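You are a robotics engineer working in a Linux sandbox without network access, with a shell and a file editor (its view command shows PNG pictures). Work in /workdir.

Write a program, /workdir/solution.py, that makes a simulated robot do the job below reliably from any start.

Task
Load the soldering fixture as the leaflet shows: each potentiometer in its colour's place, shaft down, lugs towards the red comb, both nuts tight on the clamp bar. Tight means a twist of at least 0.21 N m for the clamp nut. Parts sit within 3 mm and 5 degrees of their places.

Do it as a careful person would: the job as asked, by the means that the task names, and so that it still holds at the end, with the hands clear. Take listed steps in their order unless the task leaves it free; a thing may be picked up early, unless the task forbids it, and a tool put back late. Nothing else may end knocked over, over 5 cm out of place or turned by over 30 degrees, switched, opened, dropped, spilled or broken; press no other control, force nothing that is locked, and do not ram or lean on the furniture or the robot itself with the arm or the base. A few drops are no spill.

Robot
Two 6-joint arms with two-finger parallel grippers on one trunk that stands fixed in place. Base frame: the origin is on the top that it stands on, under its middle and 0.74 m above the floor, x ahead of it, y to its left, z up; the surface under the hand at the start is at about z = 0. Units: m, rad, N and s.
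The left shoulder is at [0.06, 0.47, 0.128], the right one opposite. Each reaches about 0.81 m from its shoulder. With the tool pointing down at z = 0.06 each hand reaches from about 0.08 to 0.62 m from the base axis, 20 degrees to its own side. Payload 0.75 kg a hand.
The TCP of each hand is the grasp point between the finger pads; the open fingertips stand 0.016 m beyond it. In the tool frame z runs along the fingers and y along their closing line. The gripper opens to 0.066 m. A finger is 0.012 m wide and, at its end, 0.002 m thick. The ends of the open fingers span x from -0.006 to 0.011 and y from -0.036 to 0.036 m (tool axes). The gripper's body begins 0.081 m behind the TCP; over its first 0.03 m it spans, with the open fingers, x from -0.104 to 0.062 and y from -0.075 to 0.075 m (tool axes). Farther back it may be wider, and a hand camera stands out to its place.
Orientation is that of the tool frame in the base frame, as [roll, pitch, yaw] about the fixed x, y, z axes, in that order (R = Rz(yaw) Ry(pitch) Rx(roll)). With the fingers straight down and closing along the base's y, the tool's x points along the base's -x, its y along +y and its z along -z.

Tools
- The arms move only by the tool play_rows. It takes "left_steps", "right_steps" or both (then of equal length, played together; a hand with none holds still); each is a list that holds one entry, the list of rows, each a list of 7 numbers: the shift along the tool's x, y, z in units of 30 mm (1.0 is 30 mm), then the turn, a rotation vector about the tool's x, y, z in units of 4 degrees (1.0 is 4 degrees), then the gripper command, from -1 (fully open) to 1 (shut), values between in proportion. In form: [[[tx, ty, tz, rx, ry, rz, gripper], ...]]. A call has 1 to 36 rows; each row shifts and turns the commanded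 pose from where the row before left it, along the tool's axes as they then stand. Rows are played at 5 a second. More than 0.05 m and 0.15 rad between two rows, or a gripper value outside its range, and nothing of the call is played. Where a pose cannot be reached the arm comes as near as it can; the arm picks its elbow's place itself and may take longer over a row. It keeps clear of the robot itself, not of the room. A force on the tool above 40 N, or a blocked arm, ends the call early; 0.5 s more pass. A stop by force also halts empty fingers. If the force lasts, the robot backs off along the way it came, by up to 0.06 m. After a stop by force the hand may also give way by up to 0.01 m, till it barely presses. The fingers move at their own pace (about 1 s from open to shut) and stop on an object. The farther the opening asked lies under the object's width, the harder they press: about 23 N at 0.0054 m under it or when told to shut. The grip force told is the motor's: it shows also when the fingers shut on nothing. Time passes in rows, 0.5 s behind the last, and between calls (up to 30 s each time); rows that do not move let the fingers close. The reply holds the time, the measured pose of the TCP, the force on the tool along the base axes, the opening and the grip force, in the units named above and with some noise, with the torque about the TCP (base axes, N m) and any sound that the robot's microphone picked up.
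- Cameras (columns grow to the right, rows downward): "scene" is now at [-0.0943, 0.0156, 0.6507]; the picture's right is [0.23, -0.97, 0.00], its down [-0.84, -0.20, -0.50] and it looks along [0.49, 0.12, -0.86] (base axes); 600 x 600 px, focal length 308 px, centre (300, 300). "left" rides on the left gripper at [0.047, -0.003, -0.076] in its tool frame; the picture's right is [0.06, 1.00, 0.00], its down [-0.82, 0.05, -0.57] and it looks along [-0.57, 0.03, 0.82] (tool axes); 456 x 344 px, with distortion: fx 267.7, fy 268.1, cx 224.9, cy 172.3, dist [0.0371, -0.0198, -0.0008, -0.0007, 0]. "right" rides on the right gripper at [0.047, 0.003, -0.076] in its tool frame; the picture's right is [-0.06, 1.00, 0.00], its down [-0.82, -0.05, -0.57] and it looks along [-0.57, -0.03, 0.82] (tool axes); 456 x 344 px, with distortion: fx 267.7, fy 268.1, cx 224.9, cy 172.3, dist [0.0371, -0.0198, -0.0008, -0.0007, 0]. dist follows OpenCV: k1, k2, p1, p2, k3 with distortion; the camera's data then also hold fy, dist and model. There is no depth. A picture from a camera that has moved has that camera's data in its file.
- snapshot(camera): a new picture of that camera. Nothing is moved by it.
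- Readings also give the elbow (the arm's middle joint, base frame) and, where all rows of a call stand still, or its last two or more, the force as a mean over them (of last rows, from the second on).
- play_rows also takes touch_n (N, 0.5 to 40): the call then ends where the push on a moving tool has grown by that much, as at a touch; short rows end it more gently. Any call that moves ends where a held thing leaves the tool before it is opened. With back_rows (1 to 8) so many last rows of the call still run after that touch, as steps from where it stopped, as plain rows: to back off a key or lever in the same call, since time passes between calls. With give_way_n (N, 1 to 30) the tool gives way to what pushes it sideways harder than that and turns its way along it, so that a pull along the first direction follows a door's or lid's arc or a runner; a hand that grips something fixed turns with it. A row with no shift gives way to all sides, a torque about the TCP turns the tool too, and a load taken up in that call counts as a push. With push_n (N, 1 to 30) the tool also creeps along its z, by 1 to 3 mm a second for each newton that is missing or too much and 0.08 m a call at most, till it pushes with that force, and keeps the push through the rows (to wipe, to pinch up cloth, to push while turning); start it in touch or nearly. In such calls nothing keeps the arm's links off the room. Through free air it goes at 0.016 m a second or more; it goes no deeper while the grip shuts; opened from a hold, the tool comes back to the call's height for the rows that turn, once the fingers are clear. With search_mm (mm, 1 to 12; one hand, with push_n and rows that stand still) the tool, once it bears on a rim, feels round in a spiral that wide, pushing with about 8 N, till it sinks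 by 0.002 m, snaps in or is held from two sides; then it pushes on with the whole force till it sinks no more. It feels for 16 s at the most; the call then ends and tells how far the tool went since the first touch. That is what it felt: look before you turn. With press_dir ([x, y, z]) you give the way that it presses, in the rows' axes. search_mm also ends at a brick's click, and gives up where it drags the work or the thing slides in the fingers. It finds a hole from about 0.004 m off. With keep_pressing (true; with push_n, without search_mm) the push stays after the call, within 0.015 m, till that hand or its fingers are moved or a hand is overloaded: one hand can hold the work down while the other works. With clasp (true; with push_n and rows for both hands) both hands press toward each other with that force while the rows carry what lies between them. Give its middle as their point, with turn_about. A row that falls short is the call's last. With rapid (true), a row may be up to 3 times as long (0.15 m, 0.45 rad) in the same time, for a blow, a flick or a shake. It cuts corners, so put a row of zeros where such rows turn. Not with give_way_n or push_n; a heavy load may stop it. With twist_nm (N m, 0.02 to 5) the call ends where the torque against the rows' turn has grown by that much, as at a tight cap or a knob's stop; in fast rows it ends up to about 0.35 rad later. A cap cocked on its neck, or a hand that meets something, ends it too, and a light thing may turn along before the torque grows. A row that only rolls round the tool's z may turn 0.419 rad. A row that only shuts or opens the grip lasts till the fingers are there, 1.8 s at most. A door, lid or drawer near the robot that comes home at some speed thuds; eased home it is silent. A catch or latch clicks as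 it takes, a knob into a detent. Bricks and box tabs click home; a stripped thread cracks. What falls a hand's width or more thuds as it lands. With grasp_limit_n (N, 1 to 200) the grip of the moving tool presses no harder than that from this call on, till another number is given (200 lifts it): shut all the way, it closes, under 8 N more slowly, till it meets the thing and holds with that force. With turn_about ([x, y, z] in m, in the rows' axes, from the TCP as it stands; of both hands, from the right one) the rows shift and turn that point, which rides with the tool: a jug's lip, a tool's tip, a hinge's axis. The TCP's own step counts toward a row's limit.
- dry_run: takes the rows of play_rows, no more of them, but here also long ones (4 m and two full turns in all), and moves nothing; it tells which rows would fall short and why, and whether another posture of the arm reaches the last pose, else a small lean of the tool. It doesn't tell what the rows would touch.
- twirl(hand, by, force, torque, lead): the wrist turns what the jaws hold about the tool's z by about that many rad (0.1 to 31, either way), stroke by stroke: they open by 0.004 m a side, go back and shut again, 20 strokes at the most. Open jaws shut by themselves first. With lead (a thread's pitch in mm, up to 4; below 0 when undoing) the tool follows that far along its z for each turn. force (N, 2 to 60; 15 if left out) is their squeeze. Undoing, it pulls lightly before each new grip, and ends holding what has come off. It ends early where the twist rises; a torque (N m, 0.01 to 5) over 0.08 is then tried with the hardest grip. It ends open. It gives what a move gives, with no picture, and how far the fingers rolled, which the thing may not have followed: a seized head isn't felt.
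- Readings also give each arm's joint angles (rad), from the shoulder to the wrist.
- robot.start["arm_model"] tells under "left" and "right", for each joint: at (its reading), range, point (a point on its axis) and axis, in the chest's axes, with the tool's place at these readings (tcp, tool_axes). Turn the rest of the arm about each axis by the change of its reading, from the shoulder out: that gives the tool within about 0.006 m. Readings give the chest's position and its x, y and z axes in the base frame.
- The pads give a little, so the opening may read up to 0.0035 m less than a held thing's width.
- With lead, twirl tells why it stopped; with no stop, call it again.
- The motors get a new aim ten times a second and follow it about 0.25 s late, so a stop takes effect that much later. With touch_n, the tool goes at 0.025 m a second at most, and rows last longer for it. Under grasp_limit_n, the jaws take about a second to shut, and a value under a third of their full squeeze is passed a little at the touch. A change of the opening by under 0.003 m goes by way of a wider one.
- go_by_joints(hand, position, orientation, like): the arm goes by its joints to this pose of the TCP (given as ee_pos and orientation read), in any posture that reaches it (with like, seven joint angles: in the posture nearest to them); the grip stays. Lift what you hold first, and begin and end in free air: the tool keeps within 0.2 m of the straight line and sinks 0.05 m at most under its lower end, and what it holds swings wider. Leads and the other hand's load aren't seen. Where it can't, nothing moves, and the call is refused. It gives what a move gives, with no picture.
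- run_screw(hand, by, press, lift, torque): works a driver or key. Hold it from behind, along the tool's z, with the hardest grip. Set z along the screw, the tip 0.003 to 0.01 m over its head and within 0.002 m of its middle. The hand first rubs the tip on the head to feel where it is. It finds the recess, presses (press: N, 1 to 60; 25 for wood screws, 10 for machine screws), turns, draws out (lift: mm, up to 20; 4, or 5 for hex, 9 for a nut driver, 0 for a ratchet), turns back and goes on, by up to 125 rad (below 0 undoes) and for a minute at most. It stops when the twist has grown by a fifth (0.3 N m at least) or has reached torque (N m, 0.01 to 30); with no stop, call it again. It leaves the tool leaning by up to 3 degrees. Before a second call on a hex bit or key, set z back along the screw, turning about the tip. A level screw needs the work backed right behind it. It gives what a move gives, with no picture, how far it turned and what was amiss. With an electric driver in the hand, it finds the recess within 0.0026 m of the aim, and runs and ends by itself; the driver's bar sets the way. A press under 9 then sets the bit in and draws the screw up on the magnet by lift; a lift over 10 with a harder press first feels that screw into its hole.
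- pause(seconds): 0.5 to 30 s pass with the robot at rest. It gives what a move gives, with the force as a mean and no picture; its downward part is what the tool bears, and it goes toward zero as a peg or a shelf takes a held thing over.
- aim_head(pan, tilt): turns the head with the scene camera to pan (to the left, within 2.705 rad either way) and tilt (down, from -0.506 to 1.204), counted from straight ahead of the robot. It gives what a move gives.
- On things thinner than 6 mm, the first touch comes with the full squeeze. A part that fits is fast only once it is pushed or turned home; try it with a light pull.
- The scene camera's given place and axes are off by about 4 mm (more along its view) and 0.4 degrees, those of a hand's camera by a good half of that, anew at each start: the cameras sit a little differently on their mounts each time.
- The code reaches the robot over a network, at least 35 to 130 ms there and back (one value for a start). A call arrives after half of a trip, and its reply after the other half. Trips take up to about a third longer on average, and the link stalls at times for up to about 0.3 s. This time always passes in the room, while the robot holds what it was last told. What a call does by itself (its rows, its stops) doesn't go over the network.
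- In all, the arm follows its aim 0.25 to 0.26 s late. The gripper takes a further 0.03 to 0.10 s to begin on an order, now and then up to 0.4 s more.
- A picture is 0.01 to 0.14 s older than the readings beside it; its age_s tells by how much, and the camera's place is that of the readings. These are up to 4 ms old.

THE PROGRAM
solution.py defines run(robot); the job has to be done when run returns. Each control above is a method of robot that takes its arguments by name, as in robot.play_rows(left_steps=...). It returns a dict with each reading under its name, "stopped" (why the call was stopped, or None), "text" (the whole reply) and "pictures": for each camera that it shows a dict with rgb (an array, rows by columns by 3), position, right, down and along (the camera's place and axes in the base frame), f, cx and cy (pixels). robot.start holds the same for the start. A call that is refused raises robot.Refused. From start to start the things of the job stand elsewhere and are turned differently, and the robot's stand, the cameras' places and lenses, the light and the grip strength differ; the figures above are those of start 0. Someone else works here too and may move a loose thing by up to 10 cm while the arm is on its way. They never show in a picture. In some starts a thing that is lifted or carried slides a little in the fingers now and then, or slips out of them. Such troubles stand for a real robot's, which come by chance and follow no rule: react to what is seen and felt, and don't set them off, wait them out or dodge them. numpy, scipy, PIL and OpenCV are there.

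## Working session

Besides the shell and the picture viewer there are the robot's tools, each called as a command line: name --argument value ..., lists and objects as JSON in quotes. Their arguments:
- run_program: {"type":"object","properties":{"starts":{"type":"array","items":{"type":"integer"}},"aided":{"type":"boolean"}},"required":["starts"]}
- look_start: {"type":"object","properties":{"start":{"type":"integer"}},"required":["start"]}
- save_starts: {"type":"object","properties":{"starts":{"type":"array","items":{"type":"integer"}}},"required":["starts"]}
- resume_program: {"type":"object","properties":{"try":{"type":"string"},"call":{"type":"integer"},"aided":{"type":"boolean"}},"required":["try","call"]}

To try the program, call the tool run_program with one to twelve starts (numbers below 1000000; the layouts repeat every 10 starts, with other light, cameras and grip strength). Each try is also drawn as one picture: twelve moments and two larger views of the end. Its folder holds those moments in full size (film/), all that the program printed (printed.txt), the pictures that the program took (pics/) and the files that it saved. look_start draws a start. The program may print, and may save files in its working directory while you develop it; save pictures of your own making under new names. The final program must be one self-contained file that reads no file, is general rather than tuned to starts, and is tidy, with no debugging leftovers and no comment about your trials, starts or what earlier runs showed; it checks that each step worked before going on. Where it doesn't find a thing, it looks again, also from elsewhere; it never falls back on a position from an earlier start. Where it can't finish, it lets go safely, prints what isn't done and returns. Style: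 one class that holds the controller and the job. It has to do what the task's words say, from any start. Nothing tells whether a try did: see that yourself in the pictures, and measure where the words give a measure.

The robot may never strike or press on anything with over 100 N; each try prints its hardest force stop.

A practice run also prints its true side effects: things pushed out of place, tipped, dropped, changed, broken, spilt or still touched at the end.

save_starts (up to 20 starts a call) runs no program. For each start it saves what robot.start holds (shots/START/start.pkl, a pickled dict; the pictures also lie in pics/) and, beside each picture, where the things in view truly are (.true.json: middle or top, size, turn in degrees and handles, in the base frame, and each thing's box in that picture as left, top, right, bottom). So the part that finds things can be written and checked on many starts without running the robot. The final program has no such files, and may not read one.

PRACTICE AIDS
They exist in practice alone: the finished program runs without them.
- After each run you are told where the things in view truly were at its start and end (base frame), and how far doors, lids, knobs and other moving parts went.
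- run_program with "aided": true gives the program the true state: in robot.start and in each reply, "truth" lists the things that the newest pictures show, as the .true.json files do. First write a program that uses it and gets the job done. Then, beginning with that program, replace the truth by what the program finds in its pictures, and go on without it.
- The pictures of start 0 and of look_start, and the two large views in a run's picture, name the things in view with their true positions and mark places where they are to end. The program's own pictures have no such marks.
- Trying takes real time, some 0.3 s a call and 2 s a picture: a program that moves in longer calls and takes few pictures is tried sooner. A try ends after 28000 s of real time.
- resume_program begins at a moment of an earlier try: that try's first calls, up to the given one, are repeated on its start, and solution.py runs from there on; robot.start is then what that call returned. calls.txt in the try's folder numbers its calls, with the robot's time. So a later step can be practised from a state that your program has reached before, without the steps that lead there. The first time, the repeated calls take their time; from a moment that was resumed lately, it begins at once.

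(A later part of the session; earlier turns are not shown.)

```bash
cd /workdir && cat src/20_class.py src/25_find.py
```

```text
class FixtureLoader:
    """The controller of both arms and the job."""

    MATCH = 0.55  # the share of an outline that must fit
    TOUCH = 6  # N of upward force that friction alone does not give
    STROKE, TORQUE = 5.0, 0.29  # rad of one stroke on a nut; N m at the wrist, friction included, that make it tight
    ARM_SPREAD = np.r_[np.array([0.7, 0.7, 1.0, 3, 3, 3]) * DEG, [7 * MM] * 3, [0.4 * DEG] * 3]
    PLAY_SPREAD = np.r_[[0.6 * MM] * 3, [0.15 * DEG] * 3]
    MOUNT_SPREAD = np.r_[[2.5 * MM] * 3, [0.25 * DEG] * 3]
    SCENE_SPREAD = np.r_[4 * MM, 4 * MM, 7 * MM, [0.45 * DEG] * 3]

    UPPER_ARM_BULK = bulk([((-15, -60, -30), (30, 60, 310)), ((0, -55, 270), (95, 55, 330))], 400)
    FOREARM_BULK = bulk([((-35, -45, -20), (35, 45, 330))], 60)
    TRUNK_BULK = bulk([((-55, -55, 0), (55, 55, 25)), ((-55, -36, 0), (36, 36, 115)),
                       ((-105, -30, 90), (-10, 30, 270)), ((-170, -30, 270), (-70, 30, 480))], 30)
    BASE_BULK = bulk([((-105, -48, 0), (105, 48, 20)), ((-48, -105, 0), (48, 105, 20)), ((-80, -80, 0), (80, 80, 20)),
                      ((-195, -60, 0), (72, 60, 80)), ((-50, -75, 0), (50, 75, 150))], 15)
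    UNKNOWN_POT_BULK = bulk([((-17, -17, 0), (17, 17, 34))])
    WALLS_BULK = bulk([((-900, -900, 0), (-460, 900, 900)), ((-900, 375, 0), (900, 900, 900))], 2000)
    CLUTTER_BULK = bulk([((-460, 215, 0), (-335, 375, 50)), ((-345, 300, 0), (-225, 375, 50)), ((240, 305, 0), (350, 375, 50)),
                         ((335, 215, 0), (580, 375, 50)), ((450, -130, 0), (900, 140, 14)), ((461, -120, 0), (900, 130, 45)),
                         ((580, 195, 0), (900, 375, 70)), ((580, 230, 0), (900, 375, 270))], 15)

    # Points in the tool frame, and how far the robot itself keeps each from the foot of its arm.
    KEEP_OFF = np.array([(0, 40, -41, 136), (0, -40, -41, 136), (-15, 0, -122, 180), (0, 0, 0, 121)]) * MM

    RISING_LAG = np.array([-2.5, 0, -3.5, -2, -3, -1.5]) * 1e-3
    FALLING_LAG = np.array([2.5, 4, 10.5, 3, 5.5, 3]) * 1e-3
    POSTURES = np.array([(-2.2, 2.2), (-1.2, 1.12), (0.55, 2.95), (-2.0, 2.0), (0.3, 2.08), (-2.92, 2.92)])

    def __init__(self, robot):
        self.robot = robot
        self.shapes = part_shapes()
        self.random = np.random.default_rng(0)
        self.state, self.covariance, self.slots = np.zeros(0), np.zeros((0, 0)), {}
        self.things, self.count = {}, 0
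        self.surface = pot_surface()
        self.arms = {hand: self.new_arm(hand) for hand in SIDE}
        self.set_slot("scene", self.SCENE_SPREAD)
        self.todo, self.uncalibrated = self.steps(), ["right", "left"]
        self.tried, self.setbacks = [], 0

    # ------------------------------------------------------------------ kinematics

    def new_arm(self, hand):
        start = self.robot.start
        model = start["arm_model"][hand]
        signs = np.array([-SIDE[hand], 1, 1, -SIDE[hand], 1, -SIDE[hand]])
        joints = [0, 1, 3, 4, 5, 6]
        self.set_slot(hand, self.ARM_SPREAD)
        self.set_slot(hand + " play", self.PLAY_SPREAD)
        self.set_slot(hand + " mount", self.MOUNT_SPREAD)
        q = signs * np.array(start[hand + "_joint angles"])[joints]
        return SimpleNamespace(
            shoulder=np.add(model["point"][1], start["chest position"]), signs=signs, joints=joints,
            q=q, seen_q=q, aim=q, aim_known=False, rising=np.ones(6, bool), learnt=np.zeros(6),
            grip=-1.0, opening=start[hand + "_opening"], push=0.0, twist=0.0,
            mount=inverse(self.read_pose(start, hand)) @ self.picture_pose(start["pictures"][hand]))

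    @staticmethod
    def read_pose(reply, hand):
        return frame(reply[hand + "_ee_pos"], Rotation.from_euler("xyz", reply[hand + "_orientation"]).as_rotvec())

    def links(self, hand, q):
        """Frames at the base, shoulder, elbow, forearm, wrist and TCP for these joint angles."""
        base = frame(self.arms[hand].shoulder, (0, 0, q[0]))
        shoulder = base @ spin(y=q[1])
        elbow = shoulder @ frame((ELBOW_OFFSET, 0, UPPER_ARM), (0, q[2], 0))
        forearm = elbow @ spin(z=q[3])
        wrist = forearm @ frame((0, 0, FOREARM), (0, q[4], 0))
        return base, shoulder, elbow, forearm, wrist, wrist @ frame((0, 0, WRIST_TO_TCP), (0, 0, q[5]))

    def joint_twists(self, hand, q):
        links = self.links(hand, q)
        axes = np.array([link[:3, axis] for link, axis in zip(links, (2, 1, 1, 2, 1, 2))])
        return np.vstack([np.cross([link[:3, 3] for link in links], axes).T, axes.T])

    def solve(self, hand, pose):
        """Joint angles (elbow up, wrist unflipped) that read as this pose, or None out of reach."""
        x, y, z = apply(pose, (0, 0, -WRIST_TO_TCP)) - self.arms[hand].shoulder
        upper, bend = np.hypot(UPPER_ARM, ELBOW_OFFSET), np.arctan2(ELBOW_OFFSET, UPPER_ARM)
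        cosine = (x * x + y * y + z * z - upper ** 2 - FOREARM ** 2) / (2 * upper * FOREARM)
        if abs(cosine) > 1:
            return None
        fold = np.arccos(cosine)
        base = np.arctan2(y, x)
        shoulder = np.arctan2(np.hypot(x, y), z) - np.arctan2(FOREARM * np.sin(fold), upper + FOREARM * cosine) - bend
        wrist = inverse(spin(z=base) @ spin(y=shoulder + fold + bend)) @ pose
        return np.array([base, shoulder, fold + bend, np.arctan2(wrist[1, 2], wrist[0, 2]),
                         np.arccos(np.clip(wrist[2, 2], -1, 1)), np.arctan2(wrist[2, 1], -wrist[2, 0])])

    def footing(self, hand):
        """How the arm stands off the frame that the pictures are measured in."""
        return frame(self.value(hand)[6:9], self.value(hand)[9:])

    def tool(self, hand, q=None):
        """Where the tool truly is at these readings, as far as is known."""
        error, play = self.value(hand), self.value(hand + " play")
        read = self.links(hand, (self.arms[hand].q if q is None else q) + error[:6])[-1]
        return self.footing(hand) @ read @ frame(play[:3], play[3:])

    def joints_for(self, hand, pose):
        """The readings at which the tool truly has this pose, or None."""
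        error, play = self.value(hand), self.value(hand + " play")
        q = self.solve(hand, inverse(self.footing(hand)) @ pose @ inverse(frame(play[:3], play[3:])))
        return None if q is None else q - error[:6]

    # ------------------------------------------------------------------ what is known

    def value(self, name):
        return self.state[self.slots[name]]

    def set_slot(self, name, spread):
        """Gives the state a fresh, independent block of unknowns."""
        if name not in self.slots:
            self.slots[name] = slice(len(self.state), len(self.state) + len(spread))
            self.state = np.pad(self.state, (0, len(spread)))
            self.covariance = np.pad(self.covariance, (0, len(spread)))
        self.state[self.slots[name]] = 0
        self.covariance[self.slots[name]] = self.covariance[:, self.slots[name]] = 0
        self.loosen(name, spread)

    def loosen(self, name, spread, about=None):
        """Adds uncertainty; for a thing it may be given in the axes of a frame that rides on it."""
        root = np.diag(spread) if about is None else adjoint(about) * spread
        self.covariance[self.slots[name], self.slots[name]] += root @ root.T

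    def put(self, name, kind, pose, spread, hand=None):
        """Notes a thing at a pose, in the room or in a hand's tool frame; spread is in mm and degrees."""
        self.things[name] = SimpleNamespace(kind=kind, anchor=pose, hand=hand, examined=bool(hand), seated=False)
        self.set_slot(name, in_units(spread))

    def forget(self, name):
        gone = self.slots.pop(name)
        keep = np.delete(np.arange(len(self.state)), gone)
        self.state, self.covariance = self.state[keep], self.covariance[np.ix_(keep, keep)]
        self.slots = {key: slot if slot.start < gone.start else slice(slot.start - 6, slot.stop - 6)
                      for key, slot in self.slots.items()}
        del self.things[name]

    def named(self, *kinds):
        return [name for name, thing in self.things.items() if thing.kind in kinds]

    def local_pose(self, name):
        return self.things[name].anchor @ frame(self.value(name)[:3], self.value(name)[3:])

    def pose(self, name):
        hand = self.things[name].hand
        return self.tool(hand) @ self.local_pose(name) if hand else self.local_pose(name)

    def tool_twists(self, hand):
        """How each unknown moves the tool."""
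        twists = np.zeros((6, len(self.state)))
        twists[:, self.slots[hand]] = np.hstack([self.joint_twists(hand, self.arms[hand].q + self.value(hand)[:6]),
                                                 np.eye(6)])
        twists[:, self.slots[hand + " play"]] = adjoint(self.tool(hand))
        return twists

    def thing_twists(self, name):
        hand = self.things[name].hand
        twists = self.tool_twists(hand) if hand else np.zeros((6, len(self.state)))
        twists[:, self.slots[name]] = adjoint(self.pose(name))
        return twists

    # ------------------------------------------------------------------ cameras

    @staticmethod
    def picture_pose(picture):
        axes = np.column_stack([picture["right"], picture["down"], picture["along"]])
        return frame(picture["position"], Rotation.from_matrix(axes).as_rotvec())

    def make_view(self, camera, picture):
        rgb = cv2.GaussianBlur(picture["rgb"].astype(np.float32), (0, 0), 0.5)
        sample = rgb[::4, ::4].reshape(-1, 3)
        grey = np.median(sample[(sample.min(axis=1) > 0.65 * sample.max(axis=1)) & (sample[:, 1] >= np.median(sample))], axis=0)
        view = SimpleNamespace(
            camera=camera, slot="scene" if camera == "scene" else None,
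            rgb=rgb * (140 / grey), noise=0.6 if camera == "scene" else 0.3,
            bias=(0.6, 0.6, 0.6) if camera == "scene" else (0.12, 0.12, 0.25),
            given=self.picture_pose(picture), focal=np.array([picture["f"], picture.get("fy", picture["f"])]),
            centre=np.array([picture["cx"], picture["cy"]]), lens=np.array(picture.get("dist", np.zeros(5)), float))
        for hand, arm in self.arms.items():
            kept = np.exp(-np.abs(arm.q - arm.seen_q) @ [2, 2, 2, 1, 1, 1])
            slot = self.slots[hand + " play"]
            self.state[slot] *= kept
            self.covariance[slot] *= kept
            self.covariance[:, slot] *= kept
            self.loosen(hand + " play", self.PLAY_SPREAD * np.sqrt(1 - kept ** 2))
            arm.seen_q = arm.q
        return view

    def keep(self, view):
        """Lets a hand's picture stay in use after the arm has moved on."""
        view.given, view.slot = self.eye(view), "kept"
        self.set_slot("kept", in_units([1.2, 1.2, 1.2, 0.25, 0.25, 0.25]))

    def eye(self, view):
        """The camera's true pose."""
        if view.slot:
            return view.given @ frame(self.value(view.slot)[:3], self.value(view.slot)[3:])
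        return self.tool(view.camera) @ self.mount(view.camera)

    def mount(self, hand):
        error = self.value(hand + " mount")
        return self.arms[hand].mount @ frame(error[:3], error[3:])

    def eye_twists(self, view):
        twists = np.zeros((6, len(self.state))) if view.slot else self.tool_twists(view.camera)
        twists[:, self.slots[view.slot or view.camera + " mount"]] = adjoint(self.eye(view))
        return twists

    @staticmethod
    def pixels(view, points):
        """Pixels of points in the camera's frame."""
        flat = np.clip(points[..., :2] / np.maximum(points[..., 2:], 1e-4), -1.5, 1.5)
        x, y = flat[..., 0], flat[..., 1]
        k1, k2, p1, p2, _ = view.lens
        r2 = x * x + y * y
        radial = 1 + k1 * r2 + k2 * r2 * r2
        bent = np.stack([x * radial + 2 * p1 * x * y + p2 * (r2 + 2 * x * x),
                         y * radial + 2 * p2 * x * y + p1 * (r2 + 2 * y * y)], axis=-1)
        return bent * view.focal + view.centre

    def on_level(self, view, pixels, height):
        """Where the rays through these pixels meet a level plane."""
        flat = cv2.undistortPoints(((np.reshape(pixels, (-1, 1, 2)) - view.centre) / view.focal), np.eye(3), view.lens)
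        eye = self.eye(view)
        rays = np.pad(flat[:, 0], ((0, 0), (0, 1)), constant_values=1) @ eye[:3, :3].T
        return eye[:3, 3] + rays * ((height - eye[2, 3]) / np.minimum(rays[:, 2:], -1e-3))

    def free_pixels(self, view, margin=3):
        """The part of a picture that the camera's own fingers leave free."""
        free = np.ones(view.rgb.shape[:2], np.uint8)
        if view.camera in SIDE:
            to_camera = inverse(self.mount(view.camera))
            for s in (-1, 1):
                corners = np.array([(16.5, 20, -28), (8, 0, 16), (-2.8, 0, 16), (-15, 2, -40)]) * MM
                corners[:, 1] = s * (corners[:, 1] + self.arms[view.camera].opening / 2)
                outer, near, far, inner = self.pixels(view, apply(to_camera, corners))
                knuckle = near + (outer - near) * 46 / max(outer[1] - near[1], 1)
                outline = [near, far, far + 4 * (inner - far), (228 + s * 500, 700), knuckle + (s * 500, -15), knuckle]
                cv2.fillPoly(free, [np.int32(outline)], 0)
        return cv2.erode(free, np.ones((2 * margin + 1,) * 2, np.uint8), borderValue=0)

    def arm_bodies(self, hand, q=None, opening=None):
        """(pose, bulk) of an arm's upper arm, forearm and gripper."""
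        q = self.arms[hand].q if q is None else q
        _, shoulder, elbow, *_ = self.footing(hand) @ self.links(hand, q + self.value(hand)[:6])
        opening = self.arms[hand].opening if opening is None else opening
        return [(shoulder, self.UPPER_ARM_BULK), (elbow, self.FOREARM_BULK),
                (self.tool(hand, q), gripper_bulk(round(opening / MM)))]

    def bodies(self, skip):
        """(pose, bulk) of all that is known but the arms and things named in `skip`."""
        found = [(self.pose(name), self.UNKNOWN_POT_BULK if thing.kind in COLOURS and not thing.examined
                  else self.shapes[thing.kind]) for name, thing in self.things.items() if name not in skip]
        found += [(np.eye(4), self.TRUNK_BULK)] + [(self.footing(side) @ shift(*arm.shoulder[:2]), self.BASE_BULK)
                                                   for side, arm in self.arms.items()]
        return found + [body for hand in SIDE if hand not in skip for body in self.arm_bodies(hand)]

    def hidden(self, origin, points, skip):
        """Which of these points in the room lie behind a known thing or an arm."""
        covered = np.zeros(len(points), bool)
        for pose, body in self.bodies(skip):
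            to_local = inverse(pose)
            boxes = body.boxes + np.array([[0.6], [-0.6]]) * MM
            covered |= crossings(apply(to_local, origin), apply(to_local, points), boxes).min(axis=1) < 0.999
        return covered

    def uncovered(self, view, skip=()):
        """The pixels that no arm or known thing covers, but for those in `skip`."""
< truncated lines 272-453 >
...n a level plane in cells of 2 mm: colours, which cells show, and where they are."""
        x, y = np.meshgrid(np.arange(-0.12, 0.7, 2 * MM), np.arange(-0.42, 0.68, 2 * MM))
        cells = np.stack([x, y, np.full_like(x, height)], axis=-1)
        pixels = np.float32(self.pixels(view, apply(inverse(self.eye(view)), cells)))
        shown = cv2.remap(self.uncovered(view, skip), pixels, None, cv2.INTER_NEAREST) > 0
        if "plate" in self.things:
            shown &= self.on_bench(cells.reshape(-1, 3), -30).reshape(x.shape)
        return cv2.remap(view.rgb, pixels, None, cv2.INTER_LINEAR), shown, cells

    def pattern(self, kind, rgb, table):
        """Spots on a block (x and y in mm, weight) and a field over the plan view on which they add up where it lies."""
        if kind == "nest":
            dark = tone_of(rgb, "dark")
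            spots = [(x, 0, 1 / 14) for x in (-STUD_X, *PLACES_X[:-1], STUD_X)]
            spots += [(x + s * 8.8, -11.5, 1 / 45) for x in PLACES_X for s in ENDS]
            return np.array(spots), np.clip(5 * (cv2.GaussianBlur(dark, (0, 0), 0.8) - cv2.GaussianBlur(dark, (0, 0), 2.5)), -0.5, 1)
        low, high = self.shapes[kind].boxes[0] / MM
        x, y = np.meshgrid(np.arange(low[0] - 13, high[0] + 14, 2), np.arange(low[1] - 13, high[1] + 14, 2))
        outside = np.maximum.reduce([low[0] - x, x - high[0], low[1] - y, y - high[1]])
        weights = (outside < 0) / np.sum(outside < 0) - (outside > 4) / np.sum(outside > 4)
        tone = {"plate": "dark", "rack": "wood", "comb": "red", "clamp": "orange"}[kind]
        field = 1.3 * (tone_of(rgb, tone) - tone_of(table, tone))
        if kind == "clamp":
            field -= 2 * np.maximum(tone_of(rgb, "red") - 0.6, 0)
        if kind == "comb":
            field -= np.maximum(tone_of(rgb, "green") + 0.6, 0)
        return np.column_stack([x.ravel(), y.ravel(), weights.ravel()]), np.clip(field, 0, 1)

    def best_pattern(self, view, kind, yaws):
        """The score and level pose at which a block's pattern fits best."""
        height = self.shapes[kind].boxes[0, 1, 2] * (1 if kind == "nest" else 0.8)
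        rgb, shown, cells = self.plan_view(view, height, [kind, *self.named("nut", *COLOURS)])
        spots, field = self.pattern(kind, rgb, np.median(rgb[shown], axis=0))
        best = (-np.inf, None)
        for yaw in yaws:
            kernel = np.zeros((221, 221), np.float32)
            column, row = (apply(spin(z=yaw), spots * (0.5, 0.5, 0))[:, :2] + 110).round().astype(int).T
            np.add.at(kernel, (row, column), spots[:, 2])
            scores = cv2.filter2D(np.float32(field * shown), -1, kernel, borderType=cv2.BORDER_CONSTANT)
            _, score, _, (column, row) = cv2.minMaxLoc(scores)
            if score > best[0]:
                best = (score, frame((*cells[row, column, :2], 0), (0, 0, yaw)))
        return best

    def find_block(self, view, kind):
        """Looks for the plate, the rack or a bar anywhere in the picture and notes it if its outline fits there."""
        yaws = {"plate": np.arange(-130, -50, 2), "nest": np.arange(0, 360, 1.5)}.get(kind, np.arange(-90, 90, 2.5))
        score, pose = self.best_pattern(view, kind, yaws * DEG)
        self.put(kind, kind, pose, [4, 4, 0.05, 0.05, 0.05, 1.2])
        if score < 0.25 or self.fit([view], [kind], [kind]).get(kind, 0) < self.MATCH:
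            self.forget(kind)
        return kind in self.things

    def find_leaflet(self, view):
        """The leaflet leans behind the plate; its outline tells just where."""
        self.put("leaflet", "leaflet", self.pose("plate") @ frame((0, 0.175, 0), (-30 * DEG, 0, 0)), [14, 14, 2, 0.5, 0.3, 2])
        before = self.state.copy(), self.covariance.copy()
        seen = self.fit([view], ["leaflet"], ["leaflet"]).get("leaflet", 0) >= self.MATCH
        pose = self.pose("leaflet") @ shift(y=0 if seen else -0.015)
        self.state, self.covariance = before
        self.put("leaflet", "leaflet", pose, [0] * 6)

    def new_name(self, kind):
        self.count += 1
        return f"{kind} {self.count}"

    def colour_spots(self, view, colour):
        """Pixels of the patches of this colour that have a potentiometer's size and lie on the bench."""
        strength = tone_of(view.rgb, colour)
        mask = np.uint8(strength > 0.26)
        clear = self.uncovered(view, [name for name in self.things if name != "leaflet"])
        _, labels, stats, centres = cv2.connectedComponentsWithStats(cv2.morphologyEx(mask, cv2.MORPH_CLOSE, np.ones((2, 2))))
        points = self.on_level(view, centres, 0.02)
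        depth = apply(inverse(self.eye(view)), points)[:, 2]
        sizes = stats[:, 4] / (0.016 * view.focal[0] / depth) ** 2
        for label in np.flatnonzero(sizes[1:] > 8) + 1:
            cv2.fillConvexPoly(clear, cv2.convexHull(cv2.findNonZero(np.uint8(labels == label))), 0)
        return [centres[k] for k in range(1, len(centres))
                if 0.25 < sizes[k] < 4.5 and strength[labels == k].max() > 0.38 and stats[k, 4] >= 5 and clear[labels == k].mean() > 0.8
                and self.on_bench(points[k]) and (view.camera == "scene" or depth[k] < 0.45)]

    def pot_pixel(self, view, name):
        """Where a potentiometer's body should show, and its size there."""
        point = apply(inverse(self.eye(view)) @ self.pose(name), BODY)
        return self.pixels(view, point), 0.016 * view.focal[0] / max(point[2], 0.02)

    def spot_pots(self, view):
        """Notes the potentiometers that are new in this picture and forgets the loose ones that have gone."""
        for colour in COLOURS:
            spots, claimed = self.colour_spots(view, colour), set()
            strength = tone_of(view.rgb, colour)
            for name in sorted(self.named(colour), key=lambda name: not self.things[name].examined):
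                thing, (pixel, size) = self.things[name], self.pot_pixel(view, name)
                near = {k for k, spot in enumerate(spots) if np.linalg.norm(spot - pixel) < 1.4 * size}
                if thing.examined or not near:
                    gone = size > 5 and self.shows(view, name, pixel, 1.5 * size) and cv2.getRectSubPix(
                        strength, (int(size),) * 2, tuple(pixel)).max() < 0.3
                else:
                    gone = near <= claimed
                if gone and not thing.hand and not thing.seated:
                    self.forget(name)
                else:
                    claimed |= near
            for k in set(range(len(spots))) - claimed:
                self.note_pot(self.new_name(colour), colour, self.on_level(view, spots[k], 0.02)[0])

    def note_pot(self, name, colour, place):
        """Notes a potentiometer of which only the place is known."""
        self.put(name, colour, shift(*place[:2]), [6, 6, 6, 1, 1, 1])

    def shows(self, view, name, pixel, radius):
        """Whether nothing else known covers the picture round this pixel."""
        free = np.float32(self.uncovered(view, [name, "plate"]))
        inside = np.all((pixel > radius) & (pixel < np.subtract(free.shape[::-1], radius)))
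        return inside and cv2.getRectSubPix(free, (int(radius) + 1,) * 2, tuple(pixel)).min() > 0.5

    def spot_nuts(self, view):
        """Notes the dark discs of a nut's size that are new in this picture."""
        rgb, shown, cells = self.plan_view(view, 0.011, self.named(*COLOURS))
        light = np.where(shown, rgb.max(axis=2), np.median(rgb[shown]))
        radius = np.hypot(*np.meshgrid(*[np.arange(-26, 27, 2)] * 2))
        inner, ring = radius < 12.5, np.abs(radius - 22) < 3.5
        score = cv2.filter2D(np.log(light + 8), -1, ring / ring.sum() - inner / inner.sum(), borderType=cv2.BORDER_REPLICATE)
        score = np.pad(score[13:-13, 13:-13], 13)
        while score.max() > 0.35:
            row, column = np.unravel_index(score.argmax(), score.shape)
            cv2.circle(score, (int(column), int(row)), 12, 0, -1)
            patch = light[row - 13:row + 14, column - 13:column + 14]
            if np.percentile(patch[inner], 88) < 0.68 * np.percentile(patch[ring], 30) and self.on_bench(cells[row, column]):
                name = self.new_name("nut")
                self.put(name, "nut", shift(*cells[row, column, :2]), [3, 3, 0.05, 0.05, 0.05, 0.05])
                if self.fit([view], [name], [name]).get(name, 0) < self.MATCH:
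                    self.forget(name)

    def pot_evidence(self, view, name):
        """For each pixel, how much it speaks for body, disc, lug board, shaft and lug."""
        rgb, size = view.rgb, self.pot_pixel(view, name)[1]
        coloured = np.clip(8 * (tone_of(rgb, self.things[name].kind) - 0.33), -2, 2)
        light = np.log(rgb.mean(axis=2) + 8)
        around = np.log(cv2.medianBlur(np.uint8(rgb.mean(axis=2).clip(0, 255)), 2 * int(size) + 1) + 8.0)
        brown = np.minimum.reduce([8 * tone_of(rgb, "wood") - 1.1, 20 * tone_of(rgb, "red"), (140 - rgb[..., 1]) / 15])
        tinted = np.ptp(rgb, axis=2) > 0.22 * rgb.max(axis=2)
        shaft = np.clip(8 * cv2.GaussianBlur(np.abs(light - around), (0, 0), size / 25) - 0.5, -0.5, 0.5)
        lug = np.clip(14 * (light - cv2.GaussianBlur(light, (0, 0), size / 9)) - 0.4, -0.8, 1.5)
        disc = np.clip(3 * (light - np.log(70)), -1.5, 0.6) - np.maximum(coloured, 0)
        behind = ["plate", "nest", *self.named(*COLOURS)]
        board = np.clip(brown, -1.5, 2) * self.uncovered(view, behind)
        fields = np.stack([coloured, disc, board, np.where(tinted, -0.5, shaft), np.where(coloured > 0, -1, lug)])
        return np.pad(fields * self.uncovered(view, ["rack", *behind]), ((0, 0), (1, 1), (1, 1)))

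    def pot_scores(self, view, evidence, poses):
        """The evidence that a potentiometer's visible surface gathers at each of these poses."""
        eye, surface = self.eye(view), self.surface
        turns, centres = poses[:, :3, :3], poses[:, :3] @ np.r_[BODY, 1]
        origin = np.einsum("hji,hj->hi", turns, eye[:3, 3] - centres)
        sight = origin[:, None] - surface.points
        facing = np.maximum(np.einsum("hpi,pi->hp", unit(sight), surface.normals), 0)
        half = np.array([7.7, 7.7, 5.7]) * MM
        low, high = (-half - surface.points) / (sight + 1e-9), (half - surface.points) / (sight + 1e-9)
        enter, leave = np.minimum(low, high).max(axis=2), np.maximum(low, high).min(axis=2)
        points = (surface.points @ turns.transpose(0, 2, 1) + centres[:, None] - eye[:3, 3]) @ eye[:3, :3]
        column, row = np.clip(self.pixels(view, points).round() + 1, 0, np.subtract(evidence.shape[:0:-1], 1)).astype(int).T
        weights = facing * ((enter > leave) | (leave < 0)) * surface.areas / points[..., 2] ** 2
        return np.sum(weights * evidence[surface.looks, row.T, column.T], axis=1) * view.focal[0] ** 2

    def pot_judge(self, views, name):
        """A function that tells how well each of some poses of a potentiometer explains these pictures."""
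        seen = [(view, self.pot_evidence(view, name), self.pot_pixel(view, name)[1]) for view in views]
        return lambda poses: sum(self.pot_scores(view, evidence, poses) / size ** 2 for view, evidence, size in seen)

    def best_twin(self, name, judge):
        """The best of the poses that give a potentiometer's body its present outline, and by how much it is better."""
        twins = np.array([self.pose(name) @ shift(*BODY) @ spin(y=flip * np.pi) @ spin(z=quarter * np.pi / 2) @ shift(*-BODY)
                          for flip in range(2) for quarter in range(4)])
        scores = judge(twins)
        return twins[scores.argmax()], scores.max() - scores[0]

    def lowest(self, kind, pose):
        return apply(pose, self.shapes[kind].cloud)[:, 2].min()

    def pot_guesses(self, view, name, pixel, judge):
        """Poses for a potentiometer whose body shows at a pixel, one from each way to rest, the best first."""
        colour, ray = self.things[name].kind, unit(self.on_level(view, pixel, 0)[0] - self.eye(view)[:3, 3])
        found = []
        for rest in pot_rests():
            height = -self.lowest(colour, rest @ shift(*-BODY))
            poses = np.array([frame(self.on_level(view, pixel, height + up * MM)[0], (0, 0, yaw * DEG)) @ rest
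                              for up in (0, 12, 24, 34) for yaw in range(0, 360, 10)])
            for width in (1, 0.8, 0.6, 0.45, 0.3):
                poses = np.repeat(poses[np.argsort(-judge(poses @ shift(*-BODY)))[:8]], 12, axis=0)
                noise = self.random.normal(size=(len(poses), 7)) * width * (np.arange(len(poses)) % 12 > 0)[:, None]
                poses[:, :3, :3] = Rotation.from_rotvec(noise[:, :3] * 7 * DEG).as_matrix() @ poses[:, :3, :3]
                poses[:, :3, 3] += noise[:, 3:6] * 0.8 * MM + noise[:, 6:] * ray * 4 * MM
            scores = judge(poses := poses @ shift(*-BODY))
            found.append((scores.max(), poses[scores.argmax()]))
        return [pose for _, pose in sorted(found, key=lambda pair: -pair[0])]

    def fit_pot(self, views, name, guess, spread):
        """Fits a potentiometer's outline from a guess whose spread is given about its body, in the room's axes."""
        self.put(name, self.things[name].kind, guess, [0] * 6)
        self.loosen(name, in_units(spread), inverse(guess) @ shift(*apply(guess, BODY)))
        return self.fit(views, [name], [name]).get(name, 0)

    def identify(self, views, name):
        """Finds how a potentiometer stands or lies, from close pictures. True if a pose fits them."""
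        view, colour = views[-1], self.things[name].kind
        pixel, size = self.pot_pixel(view, name)
        spots = [spot for spot in self.colour_spots(view, colour) if np.linalg.norm(spot - pixel) < 1.6 * size]
        if not spots:
            return False
        judge, free = self.pot_judge(views, name), [2.5, 2.5, 2.5, 6, 6, 6]
        before, options = (self.state.copy(), self.covariance.copy()), []
        for guess in self.pot_guesses(view, name, min(spots, key=lambda spot: np.linalg.norm(spot - pixel)), judge)[:3]:
            match = self.fit_pot(views, name, guess, free)
            twin, _ = self.best_twin(name, judge)
            options.append((judge(twin[None])[0] + match, twin))
            self.state, self.covariance = before[0].copy(), before[1].copy()
        if self.fit_pot(views, name, max(options, key=lambda option: option[0])[1], free) < self.MATCH:
            return False
        pose, tilt = self.pose(name), 2
        centre, up = apply(pose, BODY), max(np.vstack([pose[:3, :3].T, -pose[:3, :3].T]), key=lambda axis: axis[2])
        square = shift(*centre) @ frame(turn=np.cross(up, (0, 0, 1))) @ shift(*-centre) @ pose
        if up[2] > np.cos(7 * DEG) and self.lowest(colour, square) < 2.8 * MM:
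            pose, tilt = square, 0.3
        if (gap := self.lowest(colour, pose)) < 2.8 * MM:
            self.fit_pot(views, name, shift(z=-gap) @ pose, [1.5, 1.5, 0.3, tilt, tilt, 2])
        self.things[name].examined = True
        return True
```

```bash
cd /workdir && sed -n 268,445p src/20_class.py; sed -n 1,10p src/25_find.py
```

```text
        return covered

    def uncovered(self, view, skip=()):
        """The pixels that no arm or known thing covers, but for those in `skip`."""
        free, to_camera = self.free_pixels(view), inverse(self.eye(view))
        for pose, body in self.bodies([view.camera, *skip]):
            for corners in body.boxes:
                points = apply(to_camera @ pose, box(*corners.T))
                if points[:, 2].min() < 0.01 < points[:, 2].max():
                    points = apply(to_camera @ pose, bulk([corners / MM], 15).cloud)
                if len(points := points[points[:, 2] > 0.01]):
                    cv2.fillConvexPoly(free, cv2.convexHull(np.int32(self.pixels(view, points).round())), 0)
        return free

    # ------------------------------------------------------------------ matching outlines

    def outline(self, view, name):
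        """The visible outline of a thing: pixels, outward normals and how the unknowns move them."""
        thing = self.things[name]
        model, eye = self.shapes[thing.kind], self.eye(view)
        relative = inverse(eye) @ self.pose(name)
        origin = inverse(relative)[:3, 3]
        sight = model.at - origin
        index = np.flatnonzero(np.sum(sight * model.face_a, 1) * np.sum(sight * model.face_b, 1) < 0)
        points = apply(relative, model.at[index])
        pixel = self.pixels(view, points)
        along = self.pixels(view, apply(relative, model.at[index] + model.along[index])) - pixel
        outward = unit(np.cross(sight[index], model.along[index]))
        outward *= np.sign(np.sum(outward * (model.face_a + model.face_b)[index], 1))[:, None]
        outward *= np.linalg.norm(sight[index], axis=1)[:, None] / view.focal[0]
        beside = model.at[index] + 1.5 * outward
        free = self.free_pixels(view) if not thing.kind.startswith("finger") else np.pad(
            np.ones(np.subtract(view.rgb.shape[:2], 8)), 4)
        column, row = np.clip(pixel.round(), 0, np.subtract(free.shape[::-1], 1)).astype(int).T
        keep = (points[:, 2] > 0.02) & (free[row, column] > 0) & (model.rank[index] < np.linalg.norm(along, axis=1) / 2)
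        behind = crossings(origin, model.at[index] + 0.4 * outward, model.boxes + np.array([[0.05], [-0.05]]) * MM)
        behind[model.owner[index, None] == np.arange(len(model.boxes))] = np.inf
        keep &= behind.min(axis=1) > np.where(model.owner[index] < 0, 0.98, 2)
        keep[keep] = ~self.hidden(eye[:3, 3], apply(self.pose(name), beside[keep]), [view.camera, name])
        index, points, pixel = index[keep], points[keep], pixel[keep]
        normal = unit(along[keep][:, ::-1] * (1, -1))
        normal *= np.sign(np.sum(normal * (self.pixels(view, apply(relative, beside[keep])) - pixel), 1))[:, None]
        pull = np.column_stack([normal, -np.sum(normal * points[:, :2], 1) / points[:, 2]]) * view.focal[0] / points[:, 2:]
        return SimpleNamespace(name=name, view=view, pixel=pixel, normal=normal, tone=model.tone[index],
                               crosswise=np.abs(unit(model.along[index])[:, 0]) < 0.5,
                               rough=np.hypot(1, KNURL * (thing.kind == "nut") * view.focal[0] / points[:, 2]),
                               rows=np.hstack([pull, np.cross(points, pull)]),
                               twists=adjoint(inverse(eye)) @ (self.thing_twists(name) - self.eye_twists(view)))

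    def scan(self, edge, reach):
        """Reads the picture across each outline point: offsets, how well a sharp edge fits there, and its steepness."""
        offsets = np.arange(-reach - 5, reach + 5.1, 0.5)
        grid = edge.pixel[:, None] + offsets[:, None] * edge.normal[:, None]
        sideways = 0.7 * edge.normal[:, None, ::-1] * (1, -1)
        rgb = sum(cv2.remap(edge.view.rgb, np.float32(grid + k * sideways), None, cv2.INTER_LINEAR,
                            borderMode=cv2.BORDER_REPLICATE) for k in (-1, 0, 1)) / 3
        light = (rgb / 140) ** GAMMA
        fits = np.zeros((len(grid), len(offsets) - 18))
        for tone in set(edge.tone):
            level = tone_of(rgb[edge.tone == tone], tone)
            step, slope = level[:, 6:-12] - level[:, 12:-6], level[:, :-18] - level[:, 18:]
            fits[edge.tone == tone] = step - np.maximum(slope - step, 0) * 0.6
        if not self.things[edge.name].kind.startswith("finger"):
            fits *= cv2.remap(self.free_pixels(edge.view, 2), np.float32(grid[:, 9:-9]), None, cv2.INTER_NEAREST)
        return offsets[9:-9], fits, np.linalg.norm(light[:, 10:-8] - light[:, 8:-10], axis=2)

    def find_edges(self, edge, limit):
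        """Sets each outline point's distance to the edge that it most likely is, and the trust in that."""
        spread = np.sqrt(np.sum(edge.rows @ (edge.twists @ self.covariance @ edge.twists.T) * edge.rows, 1))
        spread = np.maximum(np.minimum(spread, limit), edge.rough)
        offsets, fits, steep = self.scan(edge, int(2.5 * spread.max() + 1))
        peak = np.zeros(steep.shape, bool)
        peak[:, 1:-1] = (steep[:, 1:-1] >= steep[:, :-2]) & (steep[:, 1:-1] > steep[:, 2:])
        fits = cv2.dilate(fits, np.ones((1, 5)))
        score = peak * np.clip(fits, 0, 0.8) * np.exp(-0.25 * (offsets / spread[:, None]) ** 2)
        rows, best = np.arange(len(score)), np.clip(score.argmax(axis=1), 1, len(offsets) - 2)
        before, at, after = (steep[rows, best + k] for k in (-1, 0, 1))
        edge.gap = offsets[best] + 0.25 * np.clip((before - after) / np.minimum(before - 2 * at + after, -1e-6), -1, 1)
        edge.trust = peak[rows, best] * np.clip(fits[rows, best] * 4 - 0.6, 0, 1)
        edge.spread = spread

    def search(self, edges):
        """Moves the state to the best of many draws from its uncertainty, for outlines that may be far off."""
        values, vectors = np.linalg.eigh(self.covariance)
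        root = vectors * np.sqrt(np.maximum(values, 0))
        moves = [edge.rows @ edge.twists @ root for edge in edges]
        _, sizes, basis = np.linalg.svd(np.vstack(moves), full_matrices=False)
        basis = basis[sizes > 0.7 * np.sqrt(sum(map(len, moves)))]
        if not len(basis):
            return
        moves = [move @ basis.T for move in moves]
        scans = [self.scan(edge, int(min(3.5 * np.linalg.norm(move, axis=1).max() + 3, 70))) for edge, move in zip(edges, moves)]
        draws, width = self.random.normal(size=(1500, len(basis))) * 1.2, 1.0
        for _ in range(7):
            score = -0.004 * np.sum(draws ** 2, axis=1)
            for move, (offsets, fits, _) in zip(moves, scans):
                blur = max(0.6 * width * np.sqrt(np.mean(np.sum(move ** 2, 1))), 1)
                thin = slice(None, None, len(move) // 120 + 1)
                field = cv2.GaussianBlur(np.clip(fits[thin], 0, 0.7), (int(3 * blur) * 2 + 1, 1), blur) * max(blur / 3, 1)
                place = np.clip((draws @ move[thin].T - offsets[0]) * 2, 0, len(offsets) - 1).round().astype(int)
                score += field[np.arange(len(field)), place].mean(axis=1) * len(move) / sum(map(len, moves))
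            best = draws[np.argsort(-score)[:30]]
            width *= 0.55
            draws = np.vstack([best, np.repeat(best, 25, axis=0) + self.random.normal(size=(750, len(basis))) * width * 0.6])
        self.state = self.state + root @ (best[0] @ basis)

    def outlines(self, views, names):
        found = [self.outline(view, name) for view in views for name in names if self.in_sight(view, name)]
        return [edge for edge in found if len(edge.pixel) >= 10]

    def in_sight(self, view, name):
        if view.camera == "scene" and self.things[name].kind in COLOURS:
            return False
        points = apply(inverse(self.eye(view)) @ self.pose(name), self.shapes[self.things[name].kind].at[::7])
        pixels = self.pixels(view, points[points[:, 2] > 0.02])
        return np.any(np.all((pixels > 0) & (pixels < view.rgb.shape[1::-1]), axis=1))

    def refine(self, views, names, prior):
        """One robust Kalman update from the outlines; returns the new covariance and each thing's matching share."""
        spread = self.covariance
        edges, posterior = [], spread
        for limit in (4, 3, 1.5, 1):
            edges = self.outlines(views, names)
            for edge in edges:
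                self.find_edges(edge, limit)
            origin = self.state.copy()
            for cut in (2.5, 1.6, 1.0, 1.0):
                information, pull = np.zeros_like(spread), np.zeros(len(prior))
                for edge in edges:
                    edge.miss = edge.gap - edge.rows @ (edge.twists @ (self.state - origin))
                    weight = edge.trust * np.clip(1 - (edge.miss / (cut * (edge.spread + 0.3))) ** 2, 0, 1) ** 2
                    weight /= edge.view.noise ** 2 * (1 + len(weight) / 80)
                    bias = np.column_stack([edge.normal, np.ones(len(weight))]) * edge.view.bias
                    weighted = edge.rows.T * weight
                    weighted -= weighted @ bias @ np.linalg.solve(np.eye(3) + bias.T * weight @ bias, bias.T * weight)
                    information += edge.twists.T @ (weighted @ edge.rows) @ edge.twists
                    pull += edge.twists.T @ (weighted @ (edge.gap + edge.rows @ (edge.twists @ (origin - prior))))
                posterior = np.linalg.solve(np.eye(len(prior)) + spread @ information, spread)
                self.state = prior + posterior @ pull
        self.edges = edges
        return (posterior + posterior.T) / 2, {name: self.share([edge for edge in edges if edge.name == name])
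                                               for name in dict.fromkeys(edge.name for edge in edges)}

    def share(self, edges):
        """The share of one thing's outline that matches; a bar's long edges do not make up for its ends."""
        hits = np.concatenate([(edge.trust > 0.2) & (np.abs(edge.miss) < edge.rough) for edge in edges])
        ends = hits[np.concatenate([edge.crosswise for edge in edges])]
        return min(hits.mean(), ends.mean() + 0.25 if self.things[edges[0].name].kind in BARS and len(ends) > 12 else 1)

    def fit(self, views, names, *searches):
        """Refines the state from these pictures, after a wide search for each group of things in `searches`.

        Returns the matching share of each thing in sight. Things that match badly leave the state as it is.
        """
        prior = self.state.copy()
        for group in searches:
            if edges := self.outlines(views, group):
                self.search(edges)
        covariance, match = self.refine(views, names, prior)
        good = [name for name in match if match[name] >= self.MATCH]
        if not good:
            self.state, covariance = prior, self.covariance
        elif len(good) < len(match):
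            covariance, again = self.refine(views, good, prior)
            match.update(again)
        self.covariance = covariance
        return match

    def fit_fingers(self, view):
        """Finds how the hand's camera sits, from the open fingers."""
        names = [f"finger{s}" for s in (-1, 1)]
        for name, s in zip(names, (-1, 1)):
            self.put(name, name, shift(y=s * self.arms[view.camera].opening / 2), [0.1, 0.1, 0.1, 0.2, 0.2, 0.2], view.camera)
        match = self.fit([view], names, names)
        for name in names:
            self.forget(name)
        return min(match.values(), default=0)

    # ------------------------------------------------------------------ finding things

    def on_bench(self, points, margin=0.0):
        x, y = apply(inverse(self.pose("plate")), points).T[:2] / MM
        return (BENCH_X[0] + margin < x) & (x < BENCH_X[1] - margin) & (BENCH_Y[0] + margin < y) & (y < BENCH_Y[1] - margin)

    def plan_view(self, view, height, skip):
        """The picture laid on a level plane in cells of 2 mm: colours, which cells show, and where they are."""
        x, y = np.meshgrid(np.arange(-0.12, 0.7, 2 * MM), np.arange(-0.42, 0.68, 2 * MM))
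        cells = np.stack([x, y, np.full_like(x, height)], axis=-1)
```

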